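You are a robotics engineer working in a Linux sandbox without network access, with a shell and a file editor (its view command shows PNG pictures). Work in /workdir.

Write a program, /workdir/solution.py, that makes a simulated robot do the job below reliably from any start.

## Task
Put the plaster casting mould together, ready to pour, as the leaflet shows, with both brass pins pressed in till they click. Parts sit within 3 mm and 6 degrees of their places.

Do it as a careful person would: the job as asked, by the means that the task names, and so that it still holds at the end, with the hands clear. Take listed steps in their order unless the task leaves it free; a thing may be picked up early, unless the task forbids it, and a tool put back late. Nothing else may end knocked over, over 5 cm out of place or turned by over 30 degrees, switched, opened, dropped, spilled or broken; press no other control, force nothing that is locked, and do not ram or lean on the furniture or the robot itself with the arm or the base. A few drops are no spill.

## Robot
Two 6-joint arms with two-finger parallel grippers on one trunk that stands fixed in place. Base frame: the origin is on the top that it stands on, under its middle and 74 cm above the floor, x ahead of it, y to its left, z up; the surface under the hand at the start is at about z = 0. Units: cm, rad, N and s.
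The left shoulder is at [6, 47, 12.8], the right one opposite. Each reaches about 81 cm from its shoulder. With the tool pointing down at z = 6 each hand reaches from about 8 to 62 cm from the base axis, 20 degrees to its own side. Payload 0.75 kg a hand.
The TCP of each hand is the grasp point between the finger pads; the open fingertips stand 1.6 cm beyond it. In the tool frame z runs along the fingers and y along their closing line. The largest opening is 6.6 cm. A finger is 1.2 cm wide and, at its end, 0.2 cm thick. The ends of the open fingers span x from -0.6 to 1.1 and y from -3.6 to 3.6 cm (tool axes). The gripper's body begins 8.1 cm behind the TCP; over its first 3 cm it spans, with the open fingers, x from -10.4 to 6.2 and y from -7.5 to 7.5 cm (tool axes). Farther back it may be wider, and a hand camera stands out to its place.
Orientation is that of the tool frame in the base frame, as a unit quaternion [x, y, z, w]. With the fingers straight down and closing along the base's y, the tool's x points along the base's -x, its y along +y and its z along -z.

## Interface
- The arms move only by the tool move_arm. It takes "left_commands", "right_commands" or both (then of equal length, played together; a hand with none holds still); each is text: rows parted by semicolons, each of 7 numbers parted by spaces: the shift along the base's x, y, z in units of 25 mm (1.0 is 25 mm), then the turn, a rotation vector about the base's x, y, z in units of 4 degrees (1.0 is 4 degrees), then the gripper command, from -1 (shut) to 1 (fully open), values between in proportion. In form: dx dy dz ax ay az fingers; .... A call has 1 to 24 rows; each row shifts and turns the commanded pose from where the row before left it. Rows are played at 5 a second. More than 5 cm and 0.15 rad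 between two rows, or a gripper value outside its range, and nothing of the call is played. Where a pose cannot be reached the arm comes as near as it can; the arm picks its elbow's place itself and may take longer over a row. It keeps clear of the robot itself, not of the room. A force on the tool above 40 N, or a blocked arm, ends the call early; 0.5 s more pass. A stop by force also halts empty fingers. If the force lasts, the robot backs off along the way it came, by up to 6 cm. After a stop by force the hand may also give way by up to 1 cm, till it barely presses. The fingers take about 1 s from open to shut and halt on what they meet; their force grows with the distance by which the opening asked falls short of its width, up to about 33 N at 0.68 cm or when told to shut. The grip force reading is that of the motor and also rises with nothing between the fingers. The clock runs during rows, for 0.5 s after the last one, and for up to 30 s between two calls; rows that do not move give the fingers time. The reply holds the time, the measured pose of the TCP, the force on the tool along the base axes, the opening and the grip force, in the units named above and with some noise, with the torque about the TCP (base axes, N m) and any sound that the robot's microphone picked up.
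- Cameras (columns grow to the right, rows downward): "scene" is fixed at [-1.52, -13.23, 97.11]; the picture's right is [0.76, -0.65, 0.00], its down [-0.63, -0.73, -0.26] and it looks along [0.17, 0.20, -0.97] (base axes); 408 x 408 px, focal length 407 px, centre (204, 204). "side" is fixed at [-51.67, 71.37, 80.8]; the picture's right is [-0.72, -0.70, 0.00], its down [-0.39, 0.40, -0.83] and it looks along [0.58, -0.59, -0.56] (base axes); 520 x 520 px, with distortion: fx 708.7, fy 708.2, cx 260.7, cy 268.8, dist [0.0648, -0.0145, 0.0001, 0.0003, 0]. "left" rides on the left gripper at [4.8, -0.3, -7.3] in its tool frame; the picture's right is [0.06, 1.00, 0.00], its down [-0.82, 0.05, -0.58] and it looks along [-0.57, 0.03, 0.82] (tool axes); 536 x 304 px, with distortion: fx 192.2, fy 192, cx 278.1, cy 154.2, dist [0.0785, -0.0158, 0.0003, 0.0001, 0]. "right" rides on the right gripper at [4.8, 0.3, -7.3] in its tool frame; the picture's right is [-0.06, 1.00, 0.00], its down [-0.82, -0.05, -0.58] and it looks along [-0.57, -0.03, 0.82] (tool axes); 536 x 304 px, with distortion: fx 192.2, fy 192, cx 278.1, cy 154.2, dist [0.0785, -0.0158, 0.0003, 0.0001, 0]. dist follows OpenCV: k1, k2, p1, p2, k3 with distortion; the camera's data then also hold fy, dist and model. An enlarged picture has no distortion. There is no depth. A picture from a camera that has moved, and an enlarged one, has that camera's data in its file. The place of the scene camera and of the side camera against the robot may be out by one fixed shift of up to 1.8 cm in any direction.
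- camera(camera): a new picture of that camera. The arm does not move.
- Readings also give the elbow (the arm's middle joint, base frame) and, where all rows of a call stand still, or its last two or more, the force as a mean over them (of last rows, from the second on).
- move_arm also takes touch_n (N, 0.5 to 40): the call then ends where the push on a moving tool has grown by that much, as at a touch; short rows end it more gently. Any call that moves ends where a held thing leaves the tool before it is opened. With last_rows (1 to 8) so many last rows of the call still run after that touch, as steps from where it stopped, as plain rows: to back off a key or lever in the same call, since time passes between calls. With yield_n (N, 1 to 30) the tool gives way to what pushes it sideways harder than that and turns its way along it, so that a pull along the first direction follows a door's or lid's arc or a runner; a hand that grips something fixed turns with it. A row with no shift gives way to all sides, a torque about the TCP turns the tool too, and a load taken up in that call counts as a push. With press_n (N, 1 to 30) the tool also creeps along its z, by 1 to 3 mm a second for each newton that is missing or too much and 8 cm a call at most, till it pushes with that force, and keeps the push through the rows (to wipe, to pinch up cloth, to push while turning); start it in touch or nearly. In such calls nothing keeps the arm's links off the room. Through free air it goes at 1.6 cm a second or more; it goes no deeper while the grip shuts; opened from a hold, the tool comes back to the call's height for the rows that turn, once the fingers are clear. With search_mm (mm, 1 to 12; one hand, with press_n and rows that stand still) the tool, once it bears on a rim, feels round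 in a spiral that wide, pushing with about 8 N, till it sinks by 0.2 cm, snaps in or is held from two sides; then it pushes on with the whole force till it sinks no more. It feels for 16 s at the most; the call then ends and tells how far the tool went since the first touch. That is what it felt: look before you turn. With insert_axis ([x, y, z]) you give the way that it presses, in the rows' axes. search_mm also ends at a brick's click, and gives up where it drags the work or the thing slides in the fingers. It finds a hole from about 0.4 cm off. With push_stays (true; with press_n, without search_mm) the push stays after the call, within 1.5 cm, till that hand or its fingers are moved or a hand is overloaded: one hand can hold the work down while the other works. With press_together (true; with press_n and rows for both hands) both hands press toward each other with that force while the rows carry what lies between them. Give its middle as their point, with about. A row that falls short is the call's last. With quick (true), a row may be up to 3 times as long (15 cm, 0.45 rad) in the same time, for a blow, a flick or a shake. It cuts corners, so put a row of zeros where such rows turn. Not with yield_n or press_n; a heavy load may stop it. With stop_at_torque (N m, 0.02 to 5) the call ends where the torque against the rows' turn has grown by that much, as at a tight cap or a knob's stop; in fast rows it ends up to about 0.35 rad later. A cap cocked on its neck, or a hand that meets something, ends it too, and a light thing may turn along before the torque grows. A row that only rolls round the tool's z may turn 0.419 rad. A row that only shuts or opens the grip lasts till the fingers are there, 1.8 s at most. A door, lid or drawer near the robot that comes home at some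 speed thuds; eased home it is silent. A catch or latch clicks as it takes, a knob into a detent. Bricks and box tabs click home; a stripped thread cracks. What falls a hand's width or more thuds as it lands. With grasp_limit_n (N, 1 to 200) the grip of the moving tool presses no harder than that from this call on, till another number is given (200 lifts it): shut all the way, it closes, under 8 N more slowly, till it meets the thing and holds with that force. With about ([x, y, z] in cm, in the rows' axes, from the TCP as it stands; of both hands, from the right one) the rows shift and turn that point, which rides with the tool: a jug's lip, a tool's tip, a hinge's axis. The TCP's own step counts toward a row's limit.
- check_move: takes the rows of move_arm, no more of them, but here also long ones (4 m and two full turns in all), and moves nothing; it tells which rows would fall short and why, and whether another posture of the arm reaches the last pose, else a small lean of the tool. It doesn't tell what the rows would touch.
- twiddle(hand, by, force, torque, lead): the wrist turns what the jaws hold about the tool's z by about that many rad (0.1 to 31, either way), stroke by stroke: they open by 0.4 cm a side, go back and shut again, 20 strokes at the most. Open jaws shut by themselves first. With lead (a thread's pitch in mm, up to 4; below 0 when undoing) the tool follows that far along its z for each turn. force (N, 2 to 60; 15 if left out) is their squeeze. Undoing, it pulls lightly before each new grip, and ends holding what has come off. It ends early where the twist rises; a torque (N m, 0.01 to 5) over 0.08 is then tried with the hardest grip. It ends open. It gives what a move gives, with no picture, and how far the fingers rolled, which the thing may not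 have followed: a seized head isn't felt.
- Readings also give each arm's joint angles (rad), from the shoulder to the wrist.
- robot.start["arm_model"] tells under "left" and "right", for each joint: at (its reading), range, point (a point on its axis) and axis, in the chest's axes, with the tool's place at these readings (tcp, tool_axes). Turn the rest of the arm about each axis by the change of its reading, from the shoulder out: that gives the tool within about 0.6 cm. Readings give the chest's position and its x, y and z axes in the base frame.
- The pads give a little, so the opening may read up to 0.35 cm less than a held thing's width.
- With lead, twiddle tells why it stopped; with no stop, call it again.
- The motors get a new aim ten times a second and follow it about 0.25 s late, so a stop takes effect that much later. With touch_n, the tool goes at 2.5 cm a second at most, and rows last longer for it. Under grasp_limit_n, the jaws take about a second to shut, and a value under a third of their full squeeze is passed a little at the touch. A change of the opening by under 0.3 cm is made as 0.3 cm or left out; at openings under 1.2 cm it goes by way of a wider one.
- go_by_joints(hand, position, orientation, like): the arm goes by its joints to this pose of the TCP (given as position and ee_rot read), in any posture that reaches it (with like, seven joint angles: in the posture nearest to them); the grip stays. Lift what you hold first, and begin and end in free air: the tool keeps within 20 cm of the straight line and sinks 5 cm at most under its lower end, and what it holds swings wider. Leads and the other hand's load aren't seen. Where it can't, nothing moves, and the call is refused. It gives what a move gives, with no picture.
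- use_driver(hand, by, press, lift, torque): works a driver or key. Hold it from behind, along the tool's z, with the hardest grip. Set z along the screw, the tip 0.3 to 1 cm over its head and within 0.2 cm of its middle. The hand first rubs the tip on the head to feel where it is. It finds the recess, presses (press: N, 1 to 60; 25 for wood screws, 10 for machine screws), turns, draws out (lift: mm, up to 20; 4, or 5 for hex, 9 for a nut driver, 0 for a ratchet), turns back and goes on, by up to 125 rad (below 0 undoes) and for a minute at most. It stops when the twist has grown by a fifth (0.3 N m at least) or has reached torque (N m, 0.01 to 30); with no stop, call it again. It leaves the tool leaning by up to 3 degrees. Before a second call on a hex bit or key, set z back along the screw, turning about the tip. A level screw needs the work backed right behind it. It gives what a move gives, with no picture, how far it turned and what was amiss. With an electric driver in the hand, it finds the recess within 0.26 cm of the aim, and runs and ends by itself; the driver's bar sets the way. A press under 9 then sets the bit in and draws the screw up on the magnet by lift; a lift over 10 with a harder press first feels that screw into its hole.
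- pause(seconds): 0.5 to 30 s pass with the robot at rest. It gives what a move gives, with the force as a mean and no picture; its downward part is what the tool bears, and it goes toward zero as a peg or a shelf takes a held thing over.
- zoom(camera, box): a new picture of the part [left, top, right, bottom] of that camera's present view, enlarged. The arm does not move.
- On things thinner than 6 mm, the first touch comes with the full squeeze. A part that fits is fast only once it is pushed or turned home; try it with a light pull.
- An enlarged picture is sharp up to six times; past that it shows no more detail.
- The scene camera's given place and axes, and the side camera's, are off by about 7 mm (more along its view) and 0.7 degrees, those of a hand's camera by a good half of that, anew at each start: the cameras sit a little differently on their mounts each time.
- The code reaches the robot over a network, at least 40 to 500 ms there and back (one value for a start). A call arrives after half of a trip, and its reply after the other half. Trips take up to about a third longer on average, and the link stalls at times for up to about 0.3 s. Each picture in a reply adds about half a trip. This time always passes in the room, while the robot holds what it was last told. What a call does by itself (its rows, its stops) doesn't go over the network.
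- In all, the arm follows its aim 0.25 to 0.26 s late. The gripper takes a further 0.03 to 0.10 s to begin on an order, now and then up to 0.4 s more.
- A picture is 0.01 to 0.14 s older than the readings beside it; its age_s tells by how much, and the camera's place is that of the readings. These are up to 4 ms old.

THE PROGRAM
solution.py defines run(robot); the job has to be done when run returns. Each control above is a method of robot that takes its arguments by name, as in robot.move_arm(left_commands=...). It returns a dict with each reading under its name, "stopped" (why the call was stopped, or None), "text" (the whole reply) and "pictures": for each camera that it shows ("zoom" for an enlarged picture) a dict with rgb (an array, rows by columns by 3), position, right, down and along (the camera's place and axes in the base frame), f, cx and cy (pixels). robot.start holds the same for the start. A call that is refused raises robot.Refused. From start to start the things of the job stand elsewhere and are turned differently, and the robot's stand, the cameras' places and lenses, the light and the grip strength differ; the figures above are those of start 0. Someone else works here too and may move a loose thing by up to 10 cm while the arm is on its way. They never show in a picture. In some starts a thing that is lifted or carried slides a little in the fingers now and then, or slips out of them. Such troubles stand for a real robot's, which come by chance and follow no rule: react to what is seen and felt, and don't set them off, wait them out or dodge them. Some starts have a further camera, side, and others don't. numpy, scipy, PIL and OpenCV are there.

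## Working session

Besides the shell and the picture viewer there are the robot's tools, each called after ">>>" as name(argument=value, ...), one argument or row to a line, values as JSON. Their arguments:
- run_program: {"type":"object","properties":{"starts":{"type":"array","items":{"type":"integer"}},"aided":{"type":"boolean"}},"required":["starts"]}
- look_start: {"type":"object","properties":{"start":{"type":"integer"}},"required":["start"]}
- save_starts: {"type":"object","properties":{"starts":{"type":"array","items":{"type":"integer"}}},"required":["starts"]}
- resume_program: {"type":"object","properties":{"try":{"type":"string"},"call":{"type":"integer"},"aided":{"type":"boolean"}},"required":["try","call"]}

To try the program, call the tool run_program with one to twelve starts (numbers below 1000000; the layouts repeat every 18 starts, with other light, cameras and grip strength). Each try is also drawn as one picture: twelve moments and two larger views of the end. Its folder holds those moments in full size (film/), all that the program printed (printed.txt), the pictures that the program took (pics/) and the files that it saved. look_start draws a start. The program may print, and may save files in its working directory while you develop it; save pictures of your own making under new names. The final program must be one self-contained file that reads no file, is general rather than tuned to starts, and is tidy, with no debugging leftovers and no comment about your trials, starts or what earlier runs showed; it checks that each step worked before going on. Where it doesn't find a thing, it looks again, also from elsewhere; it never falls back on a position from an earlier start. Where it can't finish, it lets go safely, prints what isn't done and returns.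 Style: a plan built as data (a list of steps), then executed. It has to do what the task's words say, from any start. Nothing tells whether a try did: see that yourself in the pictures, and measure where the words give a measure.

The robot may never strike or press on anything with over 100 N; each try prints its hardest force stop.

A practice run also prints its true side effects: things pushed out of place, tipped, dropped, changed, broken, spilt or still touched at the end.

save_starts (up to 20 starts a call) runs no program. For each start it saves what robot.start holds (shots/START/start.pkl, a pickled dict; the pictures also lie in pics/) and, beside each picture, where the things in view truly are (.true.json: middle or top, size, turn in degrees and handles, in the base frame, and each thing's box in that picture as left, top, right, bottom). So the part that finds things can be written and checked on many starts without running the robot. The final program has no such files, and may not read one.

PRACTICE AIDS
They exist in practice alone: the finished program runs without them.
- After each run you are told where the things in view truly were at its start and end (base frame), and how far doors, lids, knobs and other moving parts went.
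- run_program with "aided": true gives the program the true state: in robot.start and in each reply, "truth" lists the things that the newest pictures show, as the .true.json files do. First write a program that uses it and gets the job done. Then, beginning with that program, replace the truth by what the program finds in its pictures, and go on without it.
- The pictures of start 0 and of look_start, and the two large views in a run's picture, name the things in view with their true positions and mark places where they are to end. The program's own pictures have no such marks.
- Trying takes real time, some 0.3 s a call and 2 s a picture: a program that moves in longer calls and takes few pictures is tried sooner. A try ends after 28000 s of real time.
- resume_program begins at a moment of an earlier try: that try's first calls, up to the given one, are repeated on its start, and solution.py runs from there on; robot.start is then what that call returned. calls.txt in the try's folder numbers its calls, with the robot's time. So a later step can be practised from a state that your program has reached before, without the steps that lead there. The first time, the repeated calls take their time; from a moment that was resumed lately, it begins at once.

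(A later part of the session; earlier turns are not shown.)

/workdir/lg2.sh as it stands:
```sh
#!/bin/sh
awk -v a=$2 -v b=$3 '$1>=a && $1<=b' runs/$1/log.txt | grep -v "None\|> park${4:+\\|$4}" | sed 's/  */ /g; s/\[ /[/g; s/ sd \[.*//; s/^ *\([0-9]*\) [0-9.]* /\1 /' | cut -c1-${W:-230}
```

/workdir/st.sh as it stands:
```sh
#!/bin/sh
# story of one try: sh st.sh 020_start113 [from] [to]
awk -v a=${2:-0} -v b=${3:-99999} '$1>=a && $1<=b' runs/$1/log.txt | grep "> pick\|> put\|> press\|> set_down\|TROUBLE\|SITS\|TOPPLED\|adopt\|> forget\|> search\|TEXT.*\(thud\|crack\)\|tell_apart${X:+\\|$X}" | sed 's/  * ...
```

```bash
cd /workdir; cat sub.py; cat sm.sh; sh sm.sh 025; for r in runs/02[345]_*; do awk -v r=$r '/ jaws / {if ($4>0.5 && $6>$4+0.5) print r, $0}' $r/log.txt; done | head -20; grep -c "force on the tool passed" runs/02[0-5]_*/printed.txt | grep -v ":0"
```

```text
def sub(f,a,b,n=1):
    f='/workdir/'+f if '/' in f or f.endswith('.py') else [x for x in __import__('glob').glob('/workdir/src/*.py') if f in x][0]
    s=open(f).read(); assert a in s,(f,a); open(f,'w').write(s.replace(a,b) if n==0 else s.replace(a,b,n))
def between(f,a,b,new):
    f=[x for x in __import__('glob').glob('/workdir/src/*.py') if f in x][0]
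    s=open(f).read(); i=s.index(a); j=s.index(b,i) if b else len(s); open(f,'w').write(s[:i]+new+s[j:])
#!/bin/sh
# sh sm.sh RUNPREFIX : summary of each try
for d in runs/$1*; do echo "== $d $(tail -1 $d/log.txt | cut -c1-12)"; grep "TOPPLED\|TROUBLE\|SITS\|Error\|TEXT.*\(stop\|thud\|crack\|left the\)" $d/log.txt | grep -v "${2:-zzzz}" | sed 's/  */ /g; s/\[ /[/g; s/\. / /g; s/\.\]/]/g; s/SITS //; s/ footerr.*//; s/^ *\([0-9]*\) [0-9.]* /\1 /' | cut -c1-${W:-110}; done
== runs/025_start212  919 1438.0 
132 first pin [0.5 0.7 7.4] 0.3deg TRUE [-1 0 11] t1
156 first pin [1 1.2 4.7] 0.4deg TRUE [1 1 4] t3
177 first pin [0 0 0] 0.0deg TRUE [-1 0 -0] t1
340 second pin [-0.1 -0.6 6.4] 0.6deg TRUE [0 -0 6] t179
349 TROUBLE something is in the way of the right hand
378 second pin [0 0 0] 0.0deg TRUE [-1 -0 0] t179
452 first half [-0 1.3 -0.1] 0.7deg TRUE [-1 1 -0] t0
558 second half [0.1 0.7 0.2] 0.8deg TRUE [0 1 0] t0
626 first clamp [0.6 1.2 -0.2] 1.3deg TRUE [-0 1 0] t0
648 TROUBLE the second clamp cannot be put in as it is held
728 second clamp [-0.4 0.8 0.4] 0.4deg TRUE [-0 1 1] t0
802 collar [0.5 1.9 -0.1] 0.4deg TRUE [0 2 -1] t0
819 TROUBLE the funnel cannot be put in as it is held
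907 funnel [-0.4 0.1 0.4] 0.3deg TRUE [-1 -0 -0] t0
== runs/025_start218  735 1343.2 
97 first pin [0.3 0.2 5.8] 0.4deg TRUE [0 0 6] t1
117 first pin [0 0 0] 0.0deg TRUE [0 0 -0] t1
123 TROUBLE the pin is not where it was thought to be
189 second pin [0.1 0.3 5.2] 0.5deg TRUE [0 -0 5] t1
201 second pin [0 0 0] 0.0deg TRUE [0 1 0] t2
383 first half [-0.4 -0.8 0.2] 0.3deg TRUE [-1 -1 -0] t0
481 second half [-0.3 -0 0.2] 0.4deg TRUE [0 -0 0] t0
536 first clamp [0 0.9 0.3] 0.9deg TRUE [-0 0 1] t0
615 second clamp [-1.3 -1.6 0 ] 0.2deg TRUE [-2 -2 0] t0
661 collar [-0.7 -0.2 -0.3] 0.0deg TRUE [-1 -0 -0] t0
723 funnel [-0.3 -1.8 0.5] 0.9deg TRUE [-1 -1 -0] t0
== runs/025_start221  734 1237.0 
90 first pin [0.4 0.9 9.5] 0.6deg TRUE [1 1 11] t2
114 first pin [-1 0.3 4.3] 0.5deg TRUE [-1 1 4] t2
127 first pin [0 0 0] 0.0deg TRUE [0 1 -0] t2
221 second pin [0.2 -0.3 5.4] 0.1deg TRUE [0 0 5] t0
237 second pin [0 0 0] 0.0deg TRUE [0 0 0] t0
264 TROUBLE the half has slid in the right hand
322 first half [-0.6 -0.1 -0.1] 0.4deg TRUE [0 -0 -0] t0
454 second half [0.4 -0.6 -0.2] 0.4deg TRUE [1 -0 0] t0
488 TEXT stopped in row 7 (right hand): the held thing left the tool; the commanded pose is now the measured o
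488 TROUBLE the right arm was stopped: stopped in row 7 (right hand): the held thing left the tool; the comman
567 first clamp [0.2 -1.5 0.1] 0.6deg TRUE [1 -1 1] t0
643 second clamp [-0.9 0.3 -0.4] 0.7deg TRUE [-0 0 0] t0
684 collar [0.4 -0.3 -0.4] 0.0deg TRUE [0 -0 -1] t0
728 funnel [-0.9 0.4 0.6] 0.9deg TRUE [-0 1 -0] t0
== runs/025_start222 1212 2002.2 
119 first pin [-0.4 -0.5 5.7] 0.7deg TRUE [-1 0 5] t1
143 first pin [0 0 0] 0.0deg TRUE [-1 0 0] t0
212 TROUBLE no way was found to bring the second pin
322 second pin [-1 0.6 5.8] 0.7deg TRUE [-1 1 6] t177
338 second pin [0 0 0] 0.0deg TRUE [-1 1 -0] t178
427 first half [0.9 0.1 0.2] 0.3deg TRUE [1 -0 0] t0
632 second half [0.9 0.1 0.1] 0.3deg TRUE [-0 1 -0] t0
701 first clamp [-0.4 -0.6 -0.6] 0.4deg TRUE [-0 -1 1] t0
820 TROUBLE something is in the way of the right hand
895 TROUBLE something is in the way of the right hand
970 second clamp [0.9 -0.3 0.3] 1.4deg TRUE [-0 -1 0] t0
1023 collar [1.7 0.4 0.1] 0.1deg TRUE [1 1 -1] t0
1069 TROUBLE the funnel has slid in the left hand
1139 funnel [2.2 1.1 0.6] 0.3deg TRUE [2 2 -0] t0
1203 funnel [2.3 -0.6 0.2] 0.6deg TRUE [2 -0 -0] t0
== runs/025_start223 1283 2229.6 
100 first pin [0.2 -1.2 5.4] 0.6deg TRUE [-0 -0 5] t2
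116 first pin [0 0 0] 0.0deg TRUE [-0 -0 0] t1
290 second pin [0.2 -0.3 5.4] 0.2deg TRUE [1 0 5] t1
304 second pin [0 0 0] 0.0deg TRUE [0 -1 0] t0
399 first half [1 -0.2 -0.4] 0.1deg TRUE [1 -0 -0] t0
556 second half [1 -0.5 -0 ] 0.4deg TRUE [0 -1 0] t0
621 first clamp [0.6 0.7 -0.2] 0.9deg TRUE [0 1 0] t0
669 TROUBLE the fingers did not get the clamp
702 TROUBLE the fingers did not get the clamp
718 TROUBLE the clamp is not where it was thought to be
746 TROUBLE the clamp is not where it was thought to be
776 TROUBLE the clamp is not where it was thought to be
917 second clamp [1.3 -0.3 0.4] 0.2deg TRUE [1 -1 0] t0
924 TROUBLE the clamp seems to have been moved
953 TROUBLE the clamp is not where it was thought to be
1076 first clamp [0.5 -2 -0.1] 0.3deg TRUE [-1 -2 1] t0
1106 TROUBLE something is in the way of the left hand
1202 collar [-0.2 0.3 -0.4] 0.2deg TRUE [-1 -0 -1] t0
1271 funnel [-0.6 0.3 0.6] 0.8deg TRUE [0 1 -0] t0
== runs/025_start224  785 1881.3 
98 first pin [-0.2 0.4 5.6] 0.4deg TRUE [0 -0 5] t1
125 first pin [-0.6 -1.1 4.7] 0.2deg TRUE [-1 -1 4] t3
141 first pin [0 0 0] 0.0deg TRUE [0 -0 -0] t1
258 second pin [-0.2 0 10.4] 0.4deg TRUE [0 -0 11] t179
276 second pin [0 0 0] 0.0deg TRUE [-1 -0 0] t178
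347 first half [-0.3 0.1 0.2] 0.2deg TRUE [-1 0 -0] t0
389 TROUBLE the half is not where it was thought to be
467 second half [1 -0.5 0.3] 0.8deg TRUE [1 -1 0] t0
522 first clamp [0.7 1.5 0.1] 0.4deg TRUE [1 1 1] t0
524 TEXT stopped in row 11 (left hand): the force on the tool passed its limit at 40 N (the readings are from 
524 TROUBLE the left arm was stopped: stopped in row 11 (left hand): the force on the tool passed its limit at
639 TEXT stopped in row 5 (left hand): the force on the tool passed its limit at 47 N (the readings are from a
639 TROUBLE the left arm was stopped: stopped in row 5 (left hand): the force on the tool passed its limit at 
643 TEXT stopped in row 4 (left hand): the force on the tool passed its limit at 45 N (the readings are from a
643 TROUBLE the left arm was stopped: stopped in row 4 (left hand): the force on the tool passed its limit at 
647 TEXT stopped in row 4 (left hand): the force on the tool passed its limit at 46 N (the readings are from a
647 TROUBLE the left arm was stopped: stopped in row 4 (left hand): the force on the tool passed its limit at 
651 TEXT stopped in row 4 (left hand): the force on the tool passed its limit at 48 N (the readings are from a
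651 TROUBLE the left arm was stopped: stopped in row 4 (left hand): the force on the tool passed its limit at 
655 TEXT stopped in row 5 (left hand): the force on the tool passed its limit at 44 N (the readings are from a
655 TROUBLE the left arm was stopped: stopped in row 5 (left hand): the force on the tool passed its limit at 
659 TEXT stopped in row 5 (left hand): the force on the tool passed its limit at 43 N (the readings are from a
659 TROUBLE the left arm was stopped: stopped in row 5 (left hand): the force on the tool passed its limit at 
663 TEXT stopped in row 6 (left hand): the force on the tool passed its limit at 40 N (the readings are from a
663 TROUBLE the left arm was stopped: stopped in row 6 (left hand): the force on the tool passed its limit at 
667 TEXT stopped in row 6 (left hand): the force on the tool passed its limit at 40 N (the readings are from a
667 TROUBLE the left arm was stopped: stopped in row 6 (left hand): the force on the tool passed its limit at 
672 TEXT stopped in row 2 (left hand): the force on the tool passed its limit at 47 N (the readings are from a
672 TROUBLE the left arm was stopped: stopped in row 2 (left hand): the force on the tool passed its limit at 
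677 TEXT stopped in row 2 (left hand): the force on the tool passed its limit at 44 N (the readings are from a
677 TROUBLE the left arm was stopped: stopped in row 2 (left hand): the force on the tool passed its limit at 
682 TEXT stopped in row 2 (left hand): the force on the tool passed its limit at 46 N (the readings are from a
682 TROUBLE the left arm was stopped: stopped in row 2 (left hand): the force on the tool passed its limit at 
687 TEXT stopped in row 2 (left hand): the force on the tool passed its limit at 45 N (the readings are from a
687 TROUBLE the left arm was stopped: stopped in row 2 (left hand): the force on the tool passed its limit at 
692 TEXT stopped in row 2 (left hand): the force on the tool passed its limit at 45 N (the readings are from a
692 TROUBLE the left arm was stopped: stopped in row 2 (left hand): the force on the tool passed its limit at 
697 TEXT stopped in row 2 (left hand): the force on the tool passed its limit at 46 N (the readings are from a
697 TROUBLE the left arm was stopped: stopped in row 2 (left hand): the force on the tool passed its limit at 
702 TEXT stopped in row 3 (left hand): the force on the tool passed its limit at 43 N (the readings are from a
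702 TROUBLE the left arm was stopped: stopped in row 3 (left hand): the force on the tool passed its limit at 
707 TEXT stopped in row 3 (left hand): the force on the tool passed its limit at 40 N (the readings are from a
707 TROUBLE the left arm was stopped: stopped in row 3 (left hand): the force on the tool passed its limit at 
714 TEXT stopped in row 3 (left hand): the force on the tool passed its limit at 40 N (the readings are from a
714 TROUBLE the left arm was stopped: stopped in row 3 (left hand): the force on the tool passed its limit at 
722 TROUBLE something is in the way of the left hand
729 TROUBLE something is in the way of the left hand
736 TROUBLE something is in the way of the left hand
743 TROUBLE something is in the way of the left hand
750 TROUBLE something is in the way of the left hand
757 TROUBLE something is in the way of the left hand
764 TROUBLE something is in the way of the left hand
771 TROUBLE something is in the way of the left hand
778 TROUBLE something is in the way of the left hand
785 TROUBLE something is in the way of the left hand
== runs/025_start225  885 1398.3 
131 first pin [0 -0.5 5.5] 0.1deg TRUE [0 -0 6] t180
156 first pin [0 0 0] 0.0deg TRUE [-1 1 0] t178
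308 second pin [0.1 0.2 5.5] 0.1deg TRUE [1 1 6] t179
326 second pin [0 0 0] 0.0deg TRUE [1 0 0] t180
466 first half [-0.6 -0 0.2] 0.4deg TRUE [0 0 -0] t0
583 second half [1 0.2 -0.1] 0.2deg TRUE [0 -0 0] t0
657 first clamp [0.4 0.1 -0.3] 0.5deg TRUE [1 -0 0] t0
674 TROUBLE the second clamp cannot be put in as it is held
752 second clamp [0.7 0.8 0.6] 0.8deg TRUE [2 1 1] t0
817 collar [-0.6 -0.7 0.1] 0.2deg TRUE [0 -1 -0] t0
873 funnel [1.6 -0.4 1.2] 0.9deg TRUE [2 -0 -0] t0
== runs/025_start226  779 1331.2 
105 first pin [0.2 -0.4 5.4] 0.3deg TRUE [0 0 6] t1
124 first pin [0 0 0] 0.0deg TRUE [0 0 -0] t1
160 TROUBLE the pin is not where it was thought to be
264 second pin [0.1 0.2 5.6] 0.1deg TRUE [0 -0 6] t0
278 second pin [0 0 0] 0.0deg TRUE [0 -0 0] t1
333 first half [-0.5 0.5 0 ] 0.4deg TRUE [0 0 -0] t0
496 second half [0.8 0.7 0.2] 0.6deg TRUE [1 -0 -0] t0
550 first clamp [-0.1 -1.4 0.1] 0.4deg TRUE [-0 -2 1] t0
552 TROUBLE no way was found to bring the second clamp
659 second clamp [0.1 2.1 -0.1] 0.7deg TRUE [1 1 0] t0
706 collar [1.3 0.7 -0.1] 0.1deg TRUE [2 -0 -0] t0
770 funnel [-0.3 0.3 0.7] 0.5deg TRUE [-0 -2 -0] t0
== runs/025_start227  819 1752.7 
130 first pin [-0.1 0.4 5.6] 0.2deg TRUE [0 0 6] t179
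150 first pin [0 0 0] 0.0deg TRUE [0 0 -0] t179
229 second pin [-0 0.2 10.1] 0.1deg TRUE [0 -1 11] t180
246 second pin [0 0 0] 0.0deg TRUE [0 -1 0] t179
306 first half [-0.4 0.6 0.3] 0.1deg TRUE [-1 1 0] t0
367 second half [0.9 0.7 0.1] 0.1deg TRUE [1 0 -0] t0
419 first clamp [0.9 -0.6 0.2] 1.1deg TRUE [0 -1 1] t0
538 second clamp [1.2 2.4 0.4] 0.2deg TRUE [1 2 0] t0
568 second clamp [-0.1 0.3 -0.3] 0.2deg TRUE [0 0 0] t0
612 collar [0.1 0.8 0 ] 0.0deg TRUE [-0 0 -0] t0
629 TROUBLE the half is not where it was thought to be
787 funnel [0.7 -0.6 0.8] 0.3deg TRUE [1 -1 -0] t0
== runs/025_start228  796 1399.2 
49 TROUBLE the pin is not where it was thought to be
61 TROUBLE the pin is not where it was thought to be
176 first pin [-0 0 5.5] 0.0deg TRUE [0 -1 6] t180
193 first pin [0 0 0] 0.0deg TRUE [0 -1 -0] t180
293 second pin [0.5 -1.1 6.7] 1.0deg TRUE [-0 -0 7] t178
313 second pin [0 0 0] 0.0deg TRUE [-0 1 0] t179
331 TEXT stopped in row 8 (right hand): the held thing left the tool; the commanded pose is now the measured o
331 TROUBLE the right arm was stopped: stopped in row 8 (right hand): the held thing left the tool; the comman
393 first half [0.5 -0.8 0 ] 0.4deg TRUE [0 -2 -0] t0
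439 second half [0.8 0.1 0.6] 0.7deg TRUE [1 -0 0] t0
502 first clamp [1 -0.1 0.4] 0.6deg TRUE [1 -0 1] t0
538 TROUBLE the clamp is not where it was thought to be
644 second clamp [-0 1.6 0.3] 0.5deg TRUE [-1 1 0] t0
741 collar [0.8 -1.1 0 ] 0.1deg TRUE [2 -2 -1] t0
789 funnel [1.8 -0.1 0.9] 1.0deg TRUE [1 -1 -0] t0
== runs/025_start229  761 1178.9 
96 first pin [0 -0.3 5.6] 0.1deg TRUE [0 -0 6] t1
113 first pin [0 0 0] 0.0deg TRUE [0 -0 -0] t0
240 second pin [-0 0.1 5.5] 0.0deg TRUE [0 0 5] t0
258 second pin [0 0 0] 0.0deg TRUE [0 0 0] t1
386 first half [0.5 -0.7 0.1] 0.1deg TRUE [1 -0 -0] t0
444 second half [0.8 0.7 0.4] 0.3deg TRUE [1 1 0] t0
497 first clamp [-0.1 0.7 0 ] 2.1deg TRUE [0 1 1] t0
604 second clamp [4.7 -0.8 -2 ] 9.3deg TRUE [2 1 1] t0
648 second clamp [0.2 -0.1 -0.2] 1.4deg TRUE [1 0 0] t0
695 collar [-0.3 0.2 0 ] 0.1deg TRUE [0 -0 -1] t0
749 funnel [-0 0.3 0.6] 0.2deg TRUE [0 -0 -0] t0
== runs/025_start230 1083 1811.5 
105 TEXT stopped in row 7 (right hand): the held thing left the tool; the commanded pose is now the measured o
105 TROUBLE the right arm was stopped: stopped in row 7 (right hand): the held thing left the tool; the comman
175 first pin [1 -0.6 9.6] 0.2deg TRUE [0 -1 11] t2
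207 first pin [-1 1.2 5.4] 0.2deg TRUE [-1 1 5] t3
224 first pin [0 0 0] 0.0deg TRUE [0 0 -0] t2
252 TROUBLE the pin is not where it was thought to be
270 TROUBLE no way was found to bring the second pin
287 TROUBLE no way was found to bring the second pin
376 second pin [0.3 1.5 6.8] 1.9deg TRUE [-0 2 7] t176
398 second pin [0 0 0] 0.0deg TRUE [-1 -0 -0] t178
462 first half [-0.2 -0.7 0 ] 1.0deg TRUE [-1 -1 -0] t0
570 second half [0.3 0.4 -0.1] 0.8deg TRUE [0 -0 0] t0
636 first clamp [0.6 0.9 -0.4] 1.4deg TRUE [1 0 1] t0
668 TROUBLE something is in the way of the right hand
720 TROUBLE something is in the way of the right hand
804 second clamp [-0.7 0.5 -0.1] 0.7deg TRUE [-1 1 0] t0
824 TEXT stopped in row 7 (left hand): the held thing left the tool; the commanded pose is now the measured on
824 TROUBLE the left arm was stopped: stopped in row 7 (left hand): the held thing left the tool; the commande
899 collar [-0.9 -0.4 -0.2] 0.1deg TRUE [-2 1 -0] t0
984 TROUBLE the funnel cannot be put in as it is held
1074 funnel [0.3 1.1 0.5] 1.1deg TRUE [-0 1 -0] t0
runs/025_start224  523  946.8       jaws 4.00 -> 5.14
runs/020_start119/printed.txt:3
runs/020_start124/printed.txt:4
runs/025_start224/printed.txt:18
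```

```bash
cd /workdir; for s in 227 222 223 230 212; do echo == $s; X="INJECT\|doubt_all\|> drag" sh st.sh 025_start$s | grep -v "> pick\|> put\|adopt\|> press\|tell_apart" | cut -c1-110 | head -45; done
```

```text
== 227
36 (pin@[33.1 -1.4 0.6] cost 10.9 left lean 90 w4.0 stop P([26.6 21.4 1.8]
54 > set_down left 11 poses
72 (pin@[26.7 23.5 1.8] cost 1.8 left lean 47 w1.2 )
130 SITS first pin [-0.1 0.4 5.6] 0.2deg TRUE [0. 0. 6.] t179
150 SITS first pin [0. 0. 0.] 0.0deg TRUE [0. 0. -0.] t179
150 INJECT block pin@[7.3 -12.4 1.8]
155 > drag pin@[7.3 -12.4 1.8] right P([0.4 0.2 1.7]
183 (pin@[6.2 -12. 1.8] cost 9.3 right lean 54 w1.2 )
186 (pin@[6.5 -11.8 1.7] cost 6.5 right lean 54 w1.2 )
229 SITS second pin [-0. 0.2 10.1] 0.1deg TRUE [0. -1. 11.] t180
246 SITS second pin [0. 0. 0.] 0.0deg TRUE [0. -1. 0.] t179
246 (half@[18.1 27.5 6.3] cost 2.3 left lean 30 w5.2 )
306 SITS first half [-0.4 0.6 0.3] 0.1deg TRUE [-1. 1. 0.] t0
306 (half@[20.8 -23.7 6.3] cost 1.3 right lean 40 w5.2 )
367 SITS second half [0.9 0.7 0.1] 0.1deg TRUE [1. 0. -0.] t0
367 (clamp@[32.2 22.6 3.3] cost 5.0 left lean 25 w3.1 )
419 SITS first clamp [0.9 -0.6 0.2] 1.1deg TRUE [0. -1. 1.] t0
419 INJECT block clamp@[2.2 25.1 0.9]
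421 > drag clamp@[2.3 25. 0.9] left P([0.6 0.1 1.5]
442 (clamp@[2.3 25.1 0.9] cost 8.3 left lean 120 w3.1 stop P([26.5 14.3 2.1]
462 > set_down left 1 poses
478 (clamp@[26.5 12. 2.1] cost 4.7 right lean 60 w3.1 )
538 SITS second clamp [1.2 2.4 0.4] 0.2deg TRUE [1. 2. 0.] t0
568 SITS second clamp [-0.1 0.3 -0.3] 0.2deg TRUE [0. 0. 0.] t0
568 (collar@[33.7 -24.8 2.4] cost 0.0 right lean 15 w5.4 )
612 SITS collar [0.1 0.8 0. ] 0.0deg TRUE [-0. 0. -0.] t0
621 > forget half@[15.3 1. 9.1]
621 (half@[24.4 1.2 6.7] cost 14.1 left lean 40 w5.2 stop P([21.6 18.9 1.2]
629 > forget half@[24.3 1.1 6.8]
629 TROUBLE the half is not where it was thought to be
643 > search [half]
686 INJECT corrupt
686 > doubt_all
727 (funnel@[35.3 -12.4 1.9] cost 2.6 right lean 60 w5.45 )
787 SITS funnel [0.7 -0.6 0.8] 0.3deg TRUE [1. -1. -0.] t0
796 > forget half@[15.4 1. 9.1]
801 > search [half]
== 222
50 (pin@[44.3 16.4 1.8] cost 5.0 left lean 61 w1.2 )
119 SITS first pin [-0.4 -0.5 5.7] 0.7deg TRUE [-1. 0. 5.] t1
143 SITS first pin [0. 0. 0.] 0.0deg TRUE [-1. 0. 0.] t0
166 INJECT corrupt
166 > doubt_all
209 INJECT block pin@[35.3 -14.3 0.6]
212 TROUBLE no way was found to bring the second pin
220 (funnel@[39.6 -13.9 3.6] cost 9.7 left lean 45 w5.45 stop P([49.1 17.3 2. ]
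236 > set_down left 13 poses
255 (pin@[35.7 -14.1 0.6] cost 2.1 right lean 70 w1.2 )
322 SITS second pin [-1. 0.6 5.8] 0.7deg TRUE [-1. 1. 6.] t177
338 SITS second pin [0. 0. 0.] 0.0deg TRUE [-1. 1. -0.] t178
338 (half@[61.6 -32.6 6.3] cost 5.5 right lean 20 w5.2 stop P([51.8 -34.2 1.2]
353 > set_down right 8 poses
369 (half@[51.9 -30.6 6.3] cost 0.5 right lean 60 w5.2 )
427 SITS first half [0.9 0.1 0.2] 0.3deg TRUE [1. -0. 0.] t0
427 (half@[61.6 8.5 6.3] cost 28.4 left lean 40 w2.6 stop P([56.2 14.8 1.2]
445 > set_down left 3 poses
462 (half@[56.8 11.5 6.3] cost 20.5 left lean 30 w5.2 stop P([50.5 8.5 1.2]
481 > set_down left 1 poses
504 (half@[53.8 7.4 6.3] cost 15.4 right lean 40 w2.6 stop P([52.4 -18.2 1.2]
520 > set_down right 38 poses
543 (half@[51.9 -21.7 6.3] cost 0.6 right lean 50 w5.2 )
632 SITS second half [0.9 0.1 0.1] 0.3deg TRUE [-0. 1. -0.] t0
634 (clamp@[42.1 -26.1 3.2] cost 0.1 right lean 30 w3.1 )
701 SITS first clamp [-0.4 -0.6 -0.6] 0.4deg TRUE [-0. -1. 1.] t0
701 INJECT block clamp@[40.5 -47. 0.9]
703 > drag clamp@[40.4 -46.9 0.9] right P([0.1 0.2 1.6]
728 (clamp@[40.5 -46.8 0.9] cost 17.7 right lean 105 w3.1 stop P([51.9 -32.7 2.1]
741 > set_down right 181 poses
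756 (clamp@[51.9 -34.8 2.1] cost 12.2 right lean 30 w3.1 stop P([58.9 -34.7 1.2]
770 > set_down right 1 poses
790 (clamp@[59. -34.5 3.2] cost 5.8 right lean 75 w1.8 )
820 TROUBLE something is in the way of the right hand
822 > set_down right
846 (clamp@[46. -36.6 2.7] cost 7.5 right lean 90 w1.8 )
895 TROUBLE something is in the way of the right hand
897 > set_down right
920 (clamp@[52.1 -30. 2.7] cost 7.2 right lean 75 w1.8 )
970 SITS second clamp [0.9 -0.3 0.3] 1.4deg TRUE [-0. -1. 0.] t0
970 (collar@[46.6 10.3 2.8] cost 5.3 left lean 60 w5.4 )
1023 SITS collar [1.7 0.4 0.1] 0.1deg TRUE [1. 1. -1.] t0
1023 (funnel@[51.3 18. 3.1] cost 1.8 left lean 60 w5.45 )
1069 TROUBLE the funnel has slid in the left hand
1078 (funnel@[52. 16.6 3.1] cost 2.2 left lean 60 w5.45 )
== 223
41 (pin@[41.5 -13.5 3.4] cost 0.8 right lean 47 w1.2 )
100 SITS first pin [0.2 -1.2 5.4] 0.6deg TRUE [-0. -0. 5.] t2
116 SITS first pin [0. 0. 0.] 0.0deg TRUE [-0. -0. 0.] t1
148 INJECT corrupt
148 > doubt_all
183 INJECT block pin@[46.2 -12.1 1.8]
185 > drag pin@[46.2 -12.1 1.8] right P([-0.3 -0.1 1.6]
220 (pin@[45.4 -13.5 1.8] cost 7.3 right lean 70 w1.2 )
290 SITS second pin [0.2 -0.3 5.4] 0.2deg TRUE [1. 0. 5.] t1
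304 SITS second pin [0. 0. 0.] 0.0deg TRUE [0. -1. 0.] t0
304 (half@[63.2 -30.8 6.3] cost 6.6 right lean 60 w5.2 stop P([48.7 -32.7 1.2]
318 > set_down right 3 poses
332 (half@[45.9 -35.8 6.3] cost 0.5 right lean 50 w5.2 )
399 SITS first half [1. -0.2 -0.4] 0.1deg TRUE [1. -0. -0.] t0
399 (half@[68.7 11.3 5.6] cost 9.2 left lean 60 w5.2 stop P([46.5 14.8 1.2]
404 (half@[69. 11.1 5.5] cost 14.2 left lean 60 w5.2 stop P([57.5 13.7 1.2]
423 > set_down left 1 poses
446 (half@[57.9 10.3 6.3] cost 7.5 left lean 50 w5.2 stop P([46.6 14.8 1.2]
471 > set_down left 1 poses
486 (half@[46.8 10.9 6.3] cost 2.7 right lean 60 w5.2 )
556 SITS second half [1. -0.5 -0. ] 0.4deg TRUE [0. -1. 0.] t0
558 (clamp@[52.3 -23.4 3.2] cost 0.3 right lean 23 w3.1 )
621 SITS first clamp [0.6 0.7 -0.2] 0.9deg TRUE [0. 1. 0.] t0
621 INJECT block clamp@[39.1 -44.9 1.5]
623 > drag clamp@[39. -44.9 1.5] right P([-0.2 0.3 1.6]
653 (clamp@[39.5 -44.3 1.6] cost 6.5 right lean 75 w1.8 )
656 (clamp@[39.6 -44.9 1.6] cost 5.9 right lean 90 w1.8 )
669 TROUBLE the fingers did not get the clamp
681 (clamp@[40.2 -44.5 1.6] cost 8.0 right lean 90 w1.8 )
702 TROUBLE the fingers did not get the clamp
714 (clamp@[39.8 -44.3 1.5] cost 10.9 right lean 90 w1.8 )
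718 > forget clamp@[39.8 -44.7 1.6]
718 TROUBLE the clamp is not where it was thought to be
746 > forget clamp@[33.6 -48.9 2. ]
746 TROUBLE the clamp is not where it was thought to be
776 > forget clamp@[43.5 -52.6 2. ]
776 TROUBLE the clamp is not where it was thought to be
800 > search [clamp]
818 (clamp@[50.2 -6.4 7.9] cost 13.4 right lean 23 w3.1 stop P([58. -33.8 1.2]
832 > set_down right 17 poses
855 (clamp@[58.1 -33.9 3.2] cost 7.5 right lean 75 w1.8 )
917 SITS second clamp [1.3 -0.3 0.4] 0.2deg TRUE [1. -1. 0.] t0
917 (collar@[52.5 7.2 2.8] cost 3.5 left lean 53 w5.4 )
924 TROUBLE the clamp seems to have been moved
936 > forget clamp@[50.3 -6.7 7.8]
== 230
41 (pin@[41.1 -3.7 1.8] cost 8.5 right lean 90 w4.0 stop P([60.2 -37.9 1.8]
61 > set_down right 2 poses
82 (pin@[60.2 -35.8 1.8] cost 1.8 right lean 47 w1.2 )
105 TROUBLE the right arm  7 (right hand): the held thing left the tool
106 > forget pin@[60. -35.9 5.5]
115 (pin@[57.4 -36.3 1.8] cost 2.3 right lean 47 w1.2 )
175 SITS first pin [1. -0.6 9.6] 0.2deg TRUE [0. -1. 11.] t2
207 SITS first pin [-1. 1.2 5.4] 0.2deg TRUE [-1. 1. 5.] t3
224 SITS first pin [0. 0. 0.] 0.0deg TRUE [0. 0. -0.] t2
224 INJECT block pin@[38.9 -7. 1.8]
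227 > drag pin@[38.9 -7. 1.8] right P([0.3 -0.2 1.6]
252 > forget pin@[36.6 -7.2 1.9]
252 TROUBLE the pin is not where it was thought to be
266 > search [pin]
270 TROUBLE no way was found to bring the second pin
278 > forget pin@[77.8 -6.4 0.6]
283 > search [pin]
287 TROUBLE no way was found to bring the second pin
295 > forget pin@[77.7 -7. 0.6]
300 > search [pin]
303 > forget pin@[76.5 -5.9 0.6]
310 (pin@[35.8 -8.1 0.6] cost 8.4 right lean 61 w1.2 )
376 SITS second pin [0.3 1.5 6.8] 1.9deg TRUE [-0. 2. 7.] t176
398 SITS second pin [0. 0. 0.] 0.0deg TRUE [-1. -0. -0.] t178
398 (half@[52.8 -26.1 6.3] cost 0.4 right lean 60 w5.2 )
462 SITS first half [-0.2 -0.7 0. ] 1.0deg TRUE [-1. -1. -0.] t0
462 (half@[61.5 15.1 6.2] cost 9.4 left lean 40 w5.2 stop P([49.3 9.2 1.2]
478 > set_down left 2 poses
495 (half@[48. 6.1 6.3] cost 2.6 right lean 50 w5.2 )
570 SITS second half [0.3 0.4 -0.1] 0.8deg TRUE [0. -0. 0.] t0
573 (clamp@[43.4 -38.7 3.2] cost 0.6 right lean 30 w3.1 )
636 SITS first clamp [0.6 0.9 -0.4] 1.4deg TRUE [1. 0. 1.] t0
636 (clamp@[41.3 -29.3 3.2] cost 7.8 right lean 60 w1.8 )
668 TROUBLE something is in the way of the right hand
670 > set_down right
694 (clamp@[45.6 -35.5 2.7] cost 5.9 right lean 90 w1.8 )
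720 TROUBLE something is in the way of the right hand
722 > set_down right
747 (clamp@[51.1 -29. 2.7] cost 4.3 right lean 75 w1.8 )
804 SITS second clamp [-0.7 0.5 -0.1] 0.7deg TRUE [-1. 1. 0.] t0
804 (collar@[42.9 16.6 2.8] cost 4.3 left lean 60 w5.4 )
824 TROUBLE the left arm  7 (left hand): the held thing left the tool
825 > forget collar@[47.4 10.7 20.9]
848 (collar@[45.3 11.1 3.9] cost 1.2 left lean 60 w5.4 )
899 SITS collar [-0.9 -0.4 -0.2] 0.1deg TRUE [-2. 1. -0.] t0
== 212
43 (pin@[41.1 -3.9 1.8] cost 9.0 right lean 90 w4.0 stop P([53.4 -37.7 1.8]
64 > set_down right 3 poses
78 (pin@[54.6 -36. 1.8] cost 2.3 right lean 47 w1.2 )
132 SITS first pin [0.5 0.7 7.4] 0.3deg TRUE [-1. 0. 11.] t1
156 SITS first pin [1. 1.2 4.7] 0.4deg TRUE [1. 1. 4.] t3
177 SITS first pin [0. 0. 0.] 0.0deg TRUE [-1. 0. -0.] t1
209 INJECT corrupt
209 > doubt_all
250 INJECT block pin@[38.8 -7. 1.9]
252 > drag pin@[38.8 -7. 1.9] right P([0.3 -0.1 1.6]
276 (pin@[35.8 -8. 1. ] cost 8.3 right lean 90 w4.0 stop P([59.1 -38.7 1.8]
279 (pin@[35.6 -7.9 0.6] cost 10.1 right lean 61 w1.2 )
340 SITS second pin [-0.1 -0.6 6.4] 0.6deg TRUE [0. -0. 6.] t179
349 TROUBLE something is in the way of the right hand
378 SITS second pin [0. 0. 0.] 0.0deg TRUE [-1. -0. 0.] t179
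378 (half@[52.7 -26.2 6.3] cost 0.4 right lean 60 w5.2 )
452 SITS first half [-0. 1.3 -0.1] 0.7deg TRUE [-1. 1. -0.] t0
452 (half@[61.5 15.1 6.4] cost 9.3 left lean 40 w5.2 stop P([49.3 9.2 1.2]
476 > set_down left 1 poses
497 (half@[48.1 6.2 6.3] cost 3.3 right lean 50 w5.2 )
558 SITS second half [0.1 0.7 0.2] 0.8deg TRUE [0. 1. 0.] t0
564 (clamp@[43.3 -38.9 3.2] cost 0.6 right lean 30 w3.1 )
626 SITS first clamp [0.6 1.2 -0.2] 1.3deg TRUE [-0. 1. 0.] t0
626 (clamp@[41.3 -29.4 3.2] cost 7.2 right lean 60 w1.8 )
648 TROUBLE the second clamp cannot be put in as it is held
649 > set_down right
677 (clamp@[44.2 -34.9 2.7] cost 3.9 right lean 75 w1.8 )
728 SITS second clamp [-0.4 0.8 0.4] 0.4deg TRUE [-0. 1. 1.] t0
728 (collar@[43. 16.5 2.8] cost 4.1 left lean 60 w5.4 )
802 SITS collar [0.5 1.9 -0.1] 0.4deg TRUE [0. 2. -1.] t0
802 (funnel@[50.8 12.3 3.6] cost 4.8 left lean 60 w5.45 )
819 TROUBLE the funnel cannot be put in as it is held
820 > set_down left
845 (funnel@[45.2 19.1 3.1] cost 3.4 left lean 75 w5.45 )
907 SITS funnel [-0.4 0.1 0.4] 0.3deg TRUE [-1. -0. -0.] t0
```

```bash
cd /workdir; W=170 sh lg2.sh 025_start227 612 630 | head -70; echo; W=170 sh lg2.sh 025_start227 787 819 | head -70
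```

```text
612 o231 side foot True q0.80 seen0.26 d0 mm [-0.1 0. -0. ] deg [-0. -0. 0.]
612 o232 side collar True q0.83 seen0.77 d1 mm [-0.2 -0.1 0.3] deg [0.1 0.1 -0.1]
612 SITS collar [0.1 0.8 0. ] 0.0deg TRUE [-0. 0. -0.] t0 footerr [4. -1. -0.]
612 > take_stock
612 > get_clear right
612 > get_clear left
612 > survey False
621 o233 scene foot True q0.77 seen0.25 d0 mm [-0. -0.1 0. ] deg [0. -0. 0.]
621 o234 scene funnel True q0.76 seen1.00 d0 mm [0. 0.1 0. ] deg [0. 0. 0.]
621 o235 scene half True q0.46 seen0.56 d0 mm [-0. -0. -0.] deg [-0. 0. -0.]
621 o236 scene half False q0.27 seen0.47 d1 mm [0. -0.3 -0.1] deg [0. -0. -0.]
621 o237 scene collar True q0.68 seen0.74 d0 mm [0. 0.1 0. ] deg [0. 0. -0.]
621 o237 scene clamp True q0.69 seen0.02 d0 mm [-0. -0. -0.] deg [-0. -0. 0.1]
621 o238 scene clamp True q0.73 seen0.98 d0 mm [-0. 0. -0.] deg [0. -0. 0.]
621 o238 scene pin True q0.77 seen0.15 d0 mm [-0. -0. -0.] deg [-0. -0. -0.]
621 > forget half@[15.3 1. 9.1]
621 identify half [27.4 47.2 0.8] 0.14
621 identify half [31. -42.1 0.8] 0.21
621 identify half [40.3 48.5 0.8] 0.16
621 identify half [31.3 -3. 0.8] 0.22
621 identify half [36.1 39.9 0.8] 0.18
621 identify half [34.2 -20.3 0.8] 0.22
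621 identify half [27.2 37.5 0.8] 0.12
621 identify half [-2. 33.4 0.8] 0.17
621 identify half [41.8 47.1 0.8] 0.15
621 identify half [37.3 -21.7 0.8] 0.28
621 identify half [25.3 45.8 0.8] 0.19
621 identify half [27.9 -0.3 0.8] 0.19
621 identify half [35.3 31.5 0.8] 0.16
621 identify half [11. 20.2 0.8] 0.17
621 identify half [26.2 1.4 0.8] 0.62
621 identify half [15.1 16.3 0.8] 0.43
621 identify half [43.1 40.6 0.8] 0.37
621 identify half [31.9 -7.4 0.8] 0.23
621 identify half [29.3 47.9 0.8] 0.20
621 identify half [8.8 20. 0.8] 0.18
621 identify half [9. 1.4 0.8] 0.17
621 o239 scene half True q0.65 seen0.97 d0 mm [-1.8 0.1 3.5] deg [0.2 0.1 0.4]
621 adopt half@[25. 1.3 5.4] tilt 88
621 > advance first half
621 > make_sure half@[24.4 1.2 6.7]
621 > pick T(half@[24.4 1.2 6.7] cost 14.1 left lean 40 w5.2 stop P([21.6 18.9 1.2] z[0. 0. 1.] x[0. 1. 0.]))
621 > travel left P([29.1 8.5 9.5] z[-0.56 -0.76 -0.33] x[0.68 -0.65 0.34]) 6.40
624 jaws 6.40 -> 6.43
625 o240 left half False q0.13 seen0.94 d2 mm [1.9 -1.4 -0.5] deg [0.1 -0.7 -0.7]
625 o240 left foot True q0.63 seen0.13 d2 mm [-0.5 -0.9 1.7] deg [-0.2 0.1 0.1]
625 o242 left collar True q0.71 seen0.80 d0 mm [0.1 -0.1 -0.1] deg [0. 0. -0.]
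625 o243 left clamp False q0.07 seen0.52 d0 mm [-0. 0. 0.1] deg [0. 0. -0.]
626 o245 scene clamp True q0.84 seen1.00 d1 mm [-0. 0.2 -0. ] deg [0. 0. -0.2]
627 o246 side clamp True q0.85 seen0.77 d0 mm [0. -0.1 0.1] deg [-0.1 -0. 0. ]
628 o247 scene half True q0.61 seen0.95 d2 mm [-0.8 -0.9 1.5] deg [-1.3 0.1 -0.7]
629 o248 side half False q0.10 seen0.95 d15 mm [-2.1 -0.3 3. ] deg [-0.4 0.8 0.7]
629 > forget half@[24.3 1.1 6.8]
629 TROUBLE the half is not where it was thought to be
629 > take_stock
629 > get_clear right
629 > get_clear left
629 > survey False

787 o377 side foot True q0.79 seen0.26 d0 mm [0. 0.1 0. ] deg [-0. -0. -0.]
787 o378 side funnel True q0.90 seen0.87 d2 mm [0.5 -0.3 -0. ] deg [0.4 0.1 -0. ]
787 SITS funnel [0.7 -0.6 0.8] 0.3deg TRUE [1. -1. -0.] t0 footerr [4. -0. -1.]
787 > take_stock
787 > get_clear right
787 > get_clear left
787 > survey False
796 o379 scene foot True q0.75 seen0.25 d0 mm [-0.1 -0. 0.1] deg [0. -0. -0.]
796 o380 scene half True q0.47 seen0.56 d0 mm [-0. 0.1 -0. ] deg [-0. 0. -0.]
796 o380 scene collar True q0.57 seen0.10 d3 mm [0.4 0.2 0.3] deg [-0. 0.1 0. ]
796 o381 scene clamp True q0.72 seen0.97 d0 mm [-0.1 0.1 -0. ] deg [0. -0. -0.]
796 o381 scene pin True q0.76 seen0.15 d0 mm [-0. -0. -0.] deg [-0. 0. -0.]
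796 o382 scene half False q0.27 seen0.47 d2 mm [0. -0.5 -0.5] deg [0.1 -0.1 0.1]
796 o383 scene funnel True q0.73 seen0.89 d0 mm [-0. 0.2 -0.1] deg [-0. 0. -0.]
796 > forget half@[15.4 1. 9.1]
796 identify half [26.1 -1.6 0.8] 0.25
796 identify half [36.2 39.9 0.8] 0.18
796 identify half [26.7 42.4 0.8] 0.16
796 identify half [35.6 -23.4 0.8] 0.20
796 identify half [30.7 -42. 0.8] 0.17
796 identify half [8.7 16.8 0.8] 0.21
796 identify half [41.5 47.7 0.8] 0.15
796 identify half [-1.9 33.5 0.8] 0.28
796 identify half [23.7 -7.8 0.8] 0.17
796 identify half [41.3 -21.3 0.8] 0.31
796 identify half [41.9 47.2 0.8] 0.15
796 identify half [28.6 41.8 0.8] 0.16
796 identify half [26.8 47.9 0.8] 0.20
796 identify half [35.4 31.5 0.8] 0.15
796 identify half [26.3 1.4 0.8] 0.57
796 identify half [26.5 -8.5 0.8] 0.53
796 identify half [15.1 16.6 0.8] 0.42
796 identify half [43.1 38.1 0.8] 0.38
796 identify half [32.7 -15.8 0.8] 0.51
796 identify half [36. 44.4 0.8] 0.31
796 identify half [7.4 -30.3 0.8] 0.25
801 o384 side foot True q0.66 seen0.62 d0 mm [-0.1 0. 0. ] deg [-0. -0. -0.]
801 o386 side collar True q0.56 seen0.34 d2 mm [0.3 0.2 0.1] deg [-0. 0.1 0. ]
801 o387 side clamp True q0.58 seen0.74 d0 mm [-0. -0.1 0. ] deg [-0. 0. -0.]
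801 o388 side clamp True q0.77 seen0.77 d1 mm [-0.2 -0.1 0. ] deg [-0. 0. 0.]
801 o389 side pin True q0.60 seen0.66 d0 mm [-0. 0.1 -0. ] deg [0. -0. 0.]
801 o390 side funnel True q0.84 seen0.89 d1 mm [0.3 -0.1 -0.2] deg [0.2 0.1 -0.1]
801 identify half [48.2 15. 0.8] 0.37
801 identify half [-6.5 -37.6 0.8] 0.21
801 identify half [20.5 -41.4 0.8] 0.29
801 identify half [3.3 38.1 0.8] 0.19
801 identify half [43.4 -7.4 0.8] 0.24
801 identify half [-1.2 -54.8 0.8] 0.38
801 identify half [-3. -29.8 0.8] 0.13
801 identify half [23.5 -42.6 0.8] 0.30
801 identify half [33. 32.4 0.8] 0.15
801 identify half [-3.2 -29.6 0.8] 0.18
801 identify half [16.6 -46.5 0.8] 0.25
801 identify half [-1.5 -42.4 0.8] 0.20
801 identify half [48.1 11.5 0.8] 0.55
801 identify half [42.6 -7.3 0.8] 0.24
801 identify half [28.9 -4.5 0.8] 0.43
801 identify half [14.1 -40.9 0.8] 0.24
801 identify half [48.2 16.9 0.8] 0.22
801 identify half [19.3 -47.1 0.8] 0.25
801 identify half [30.3 27.6 0.8] 0.50
801 identify half [-1.2 -40.4 0.8] 0.19
801 identify half [33. 1.5 0.8] 0.51
801 > search [half]
801 > travel right P([24.2 -2.2 18.1] z[-0.64 0. -0.77] x[-0.77 0. 0.64]) 6.60
803 jaws 6.60 -> 6.58
804 o391 right foot True q0.59 seen0.59 d0 mm [-0.6 -0.3 0.1] deg [-0. 0.1 0.1]
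804 o393 right collar True q0.80 seen0.26 d4 mm [0.7 0.3 -0.7] deg [-0.1 0.1 -0.1]
804 o394 right clamp True q0.74 seen0.98 d0 mm [-0. 0.1 -0. ] deg [-0. 0. -0.]
804 o394 right pin True q0.78 seen0.11 d1 mm [-0.2 -0.1 0.2] deg [-0. 0. -0.]
```

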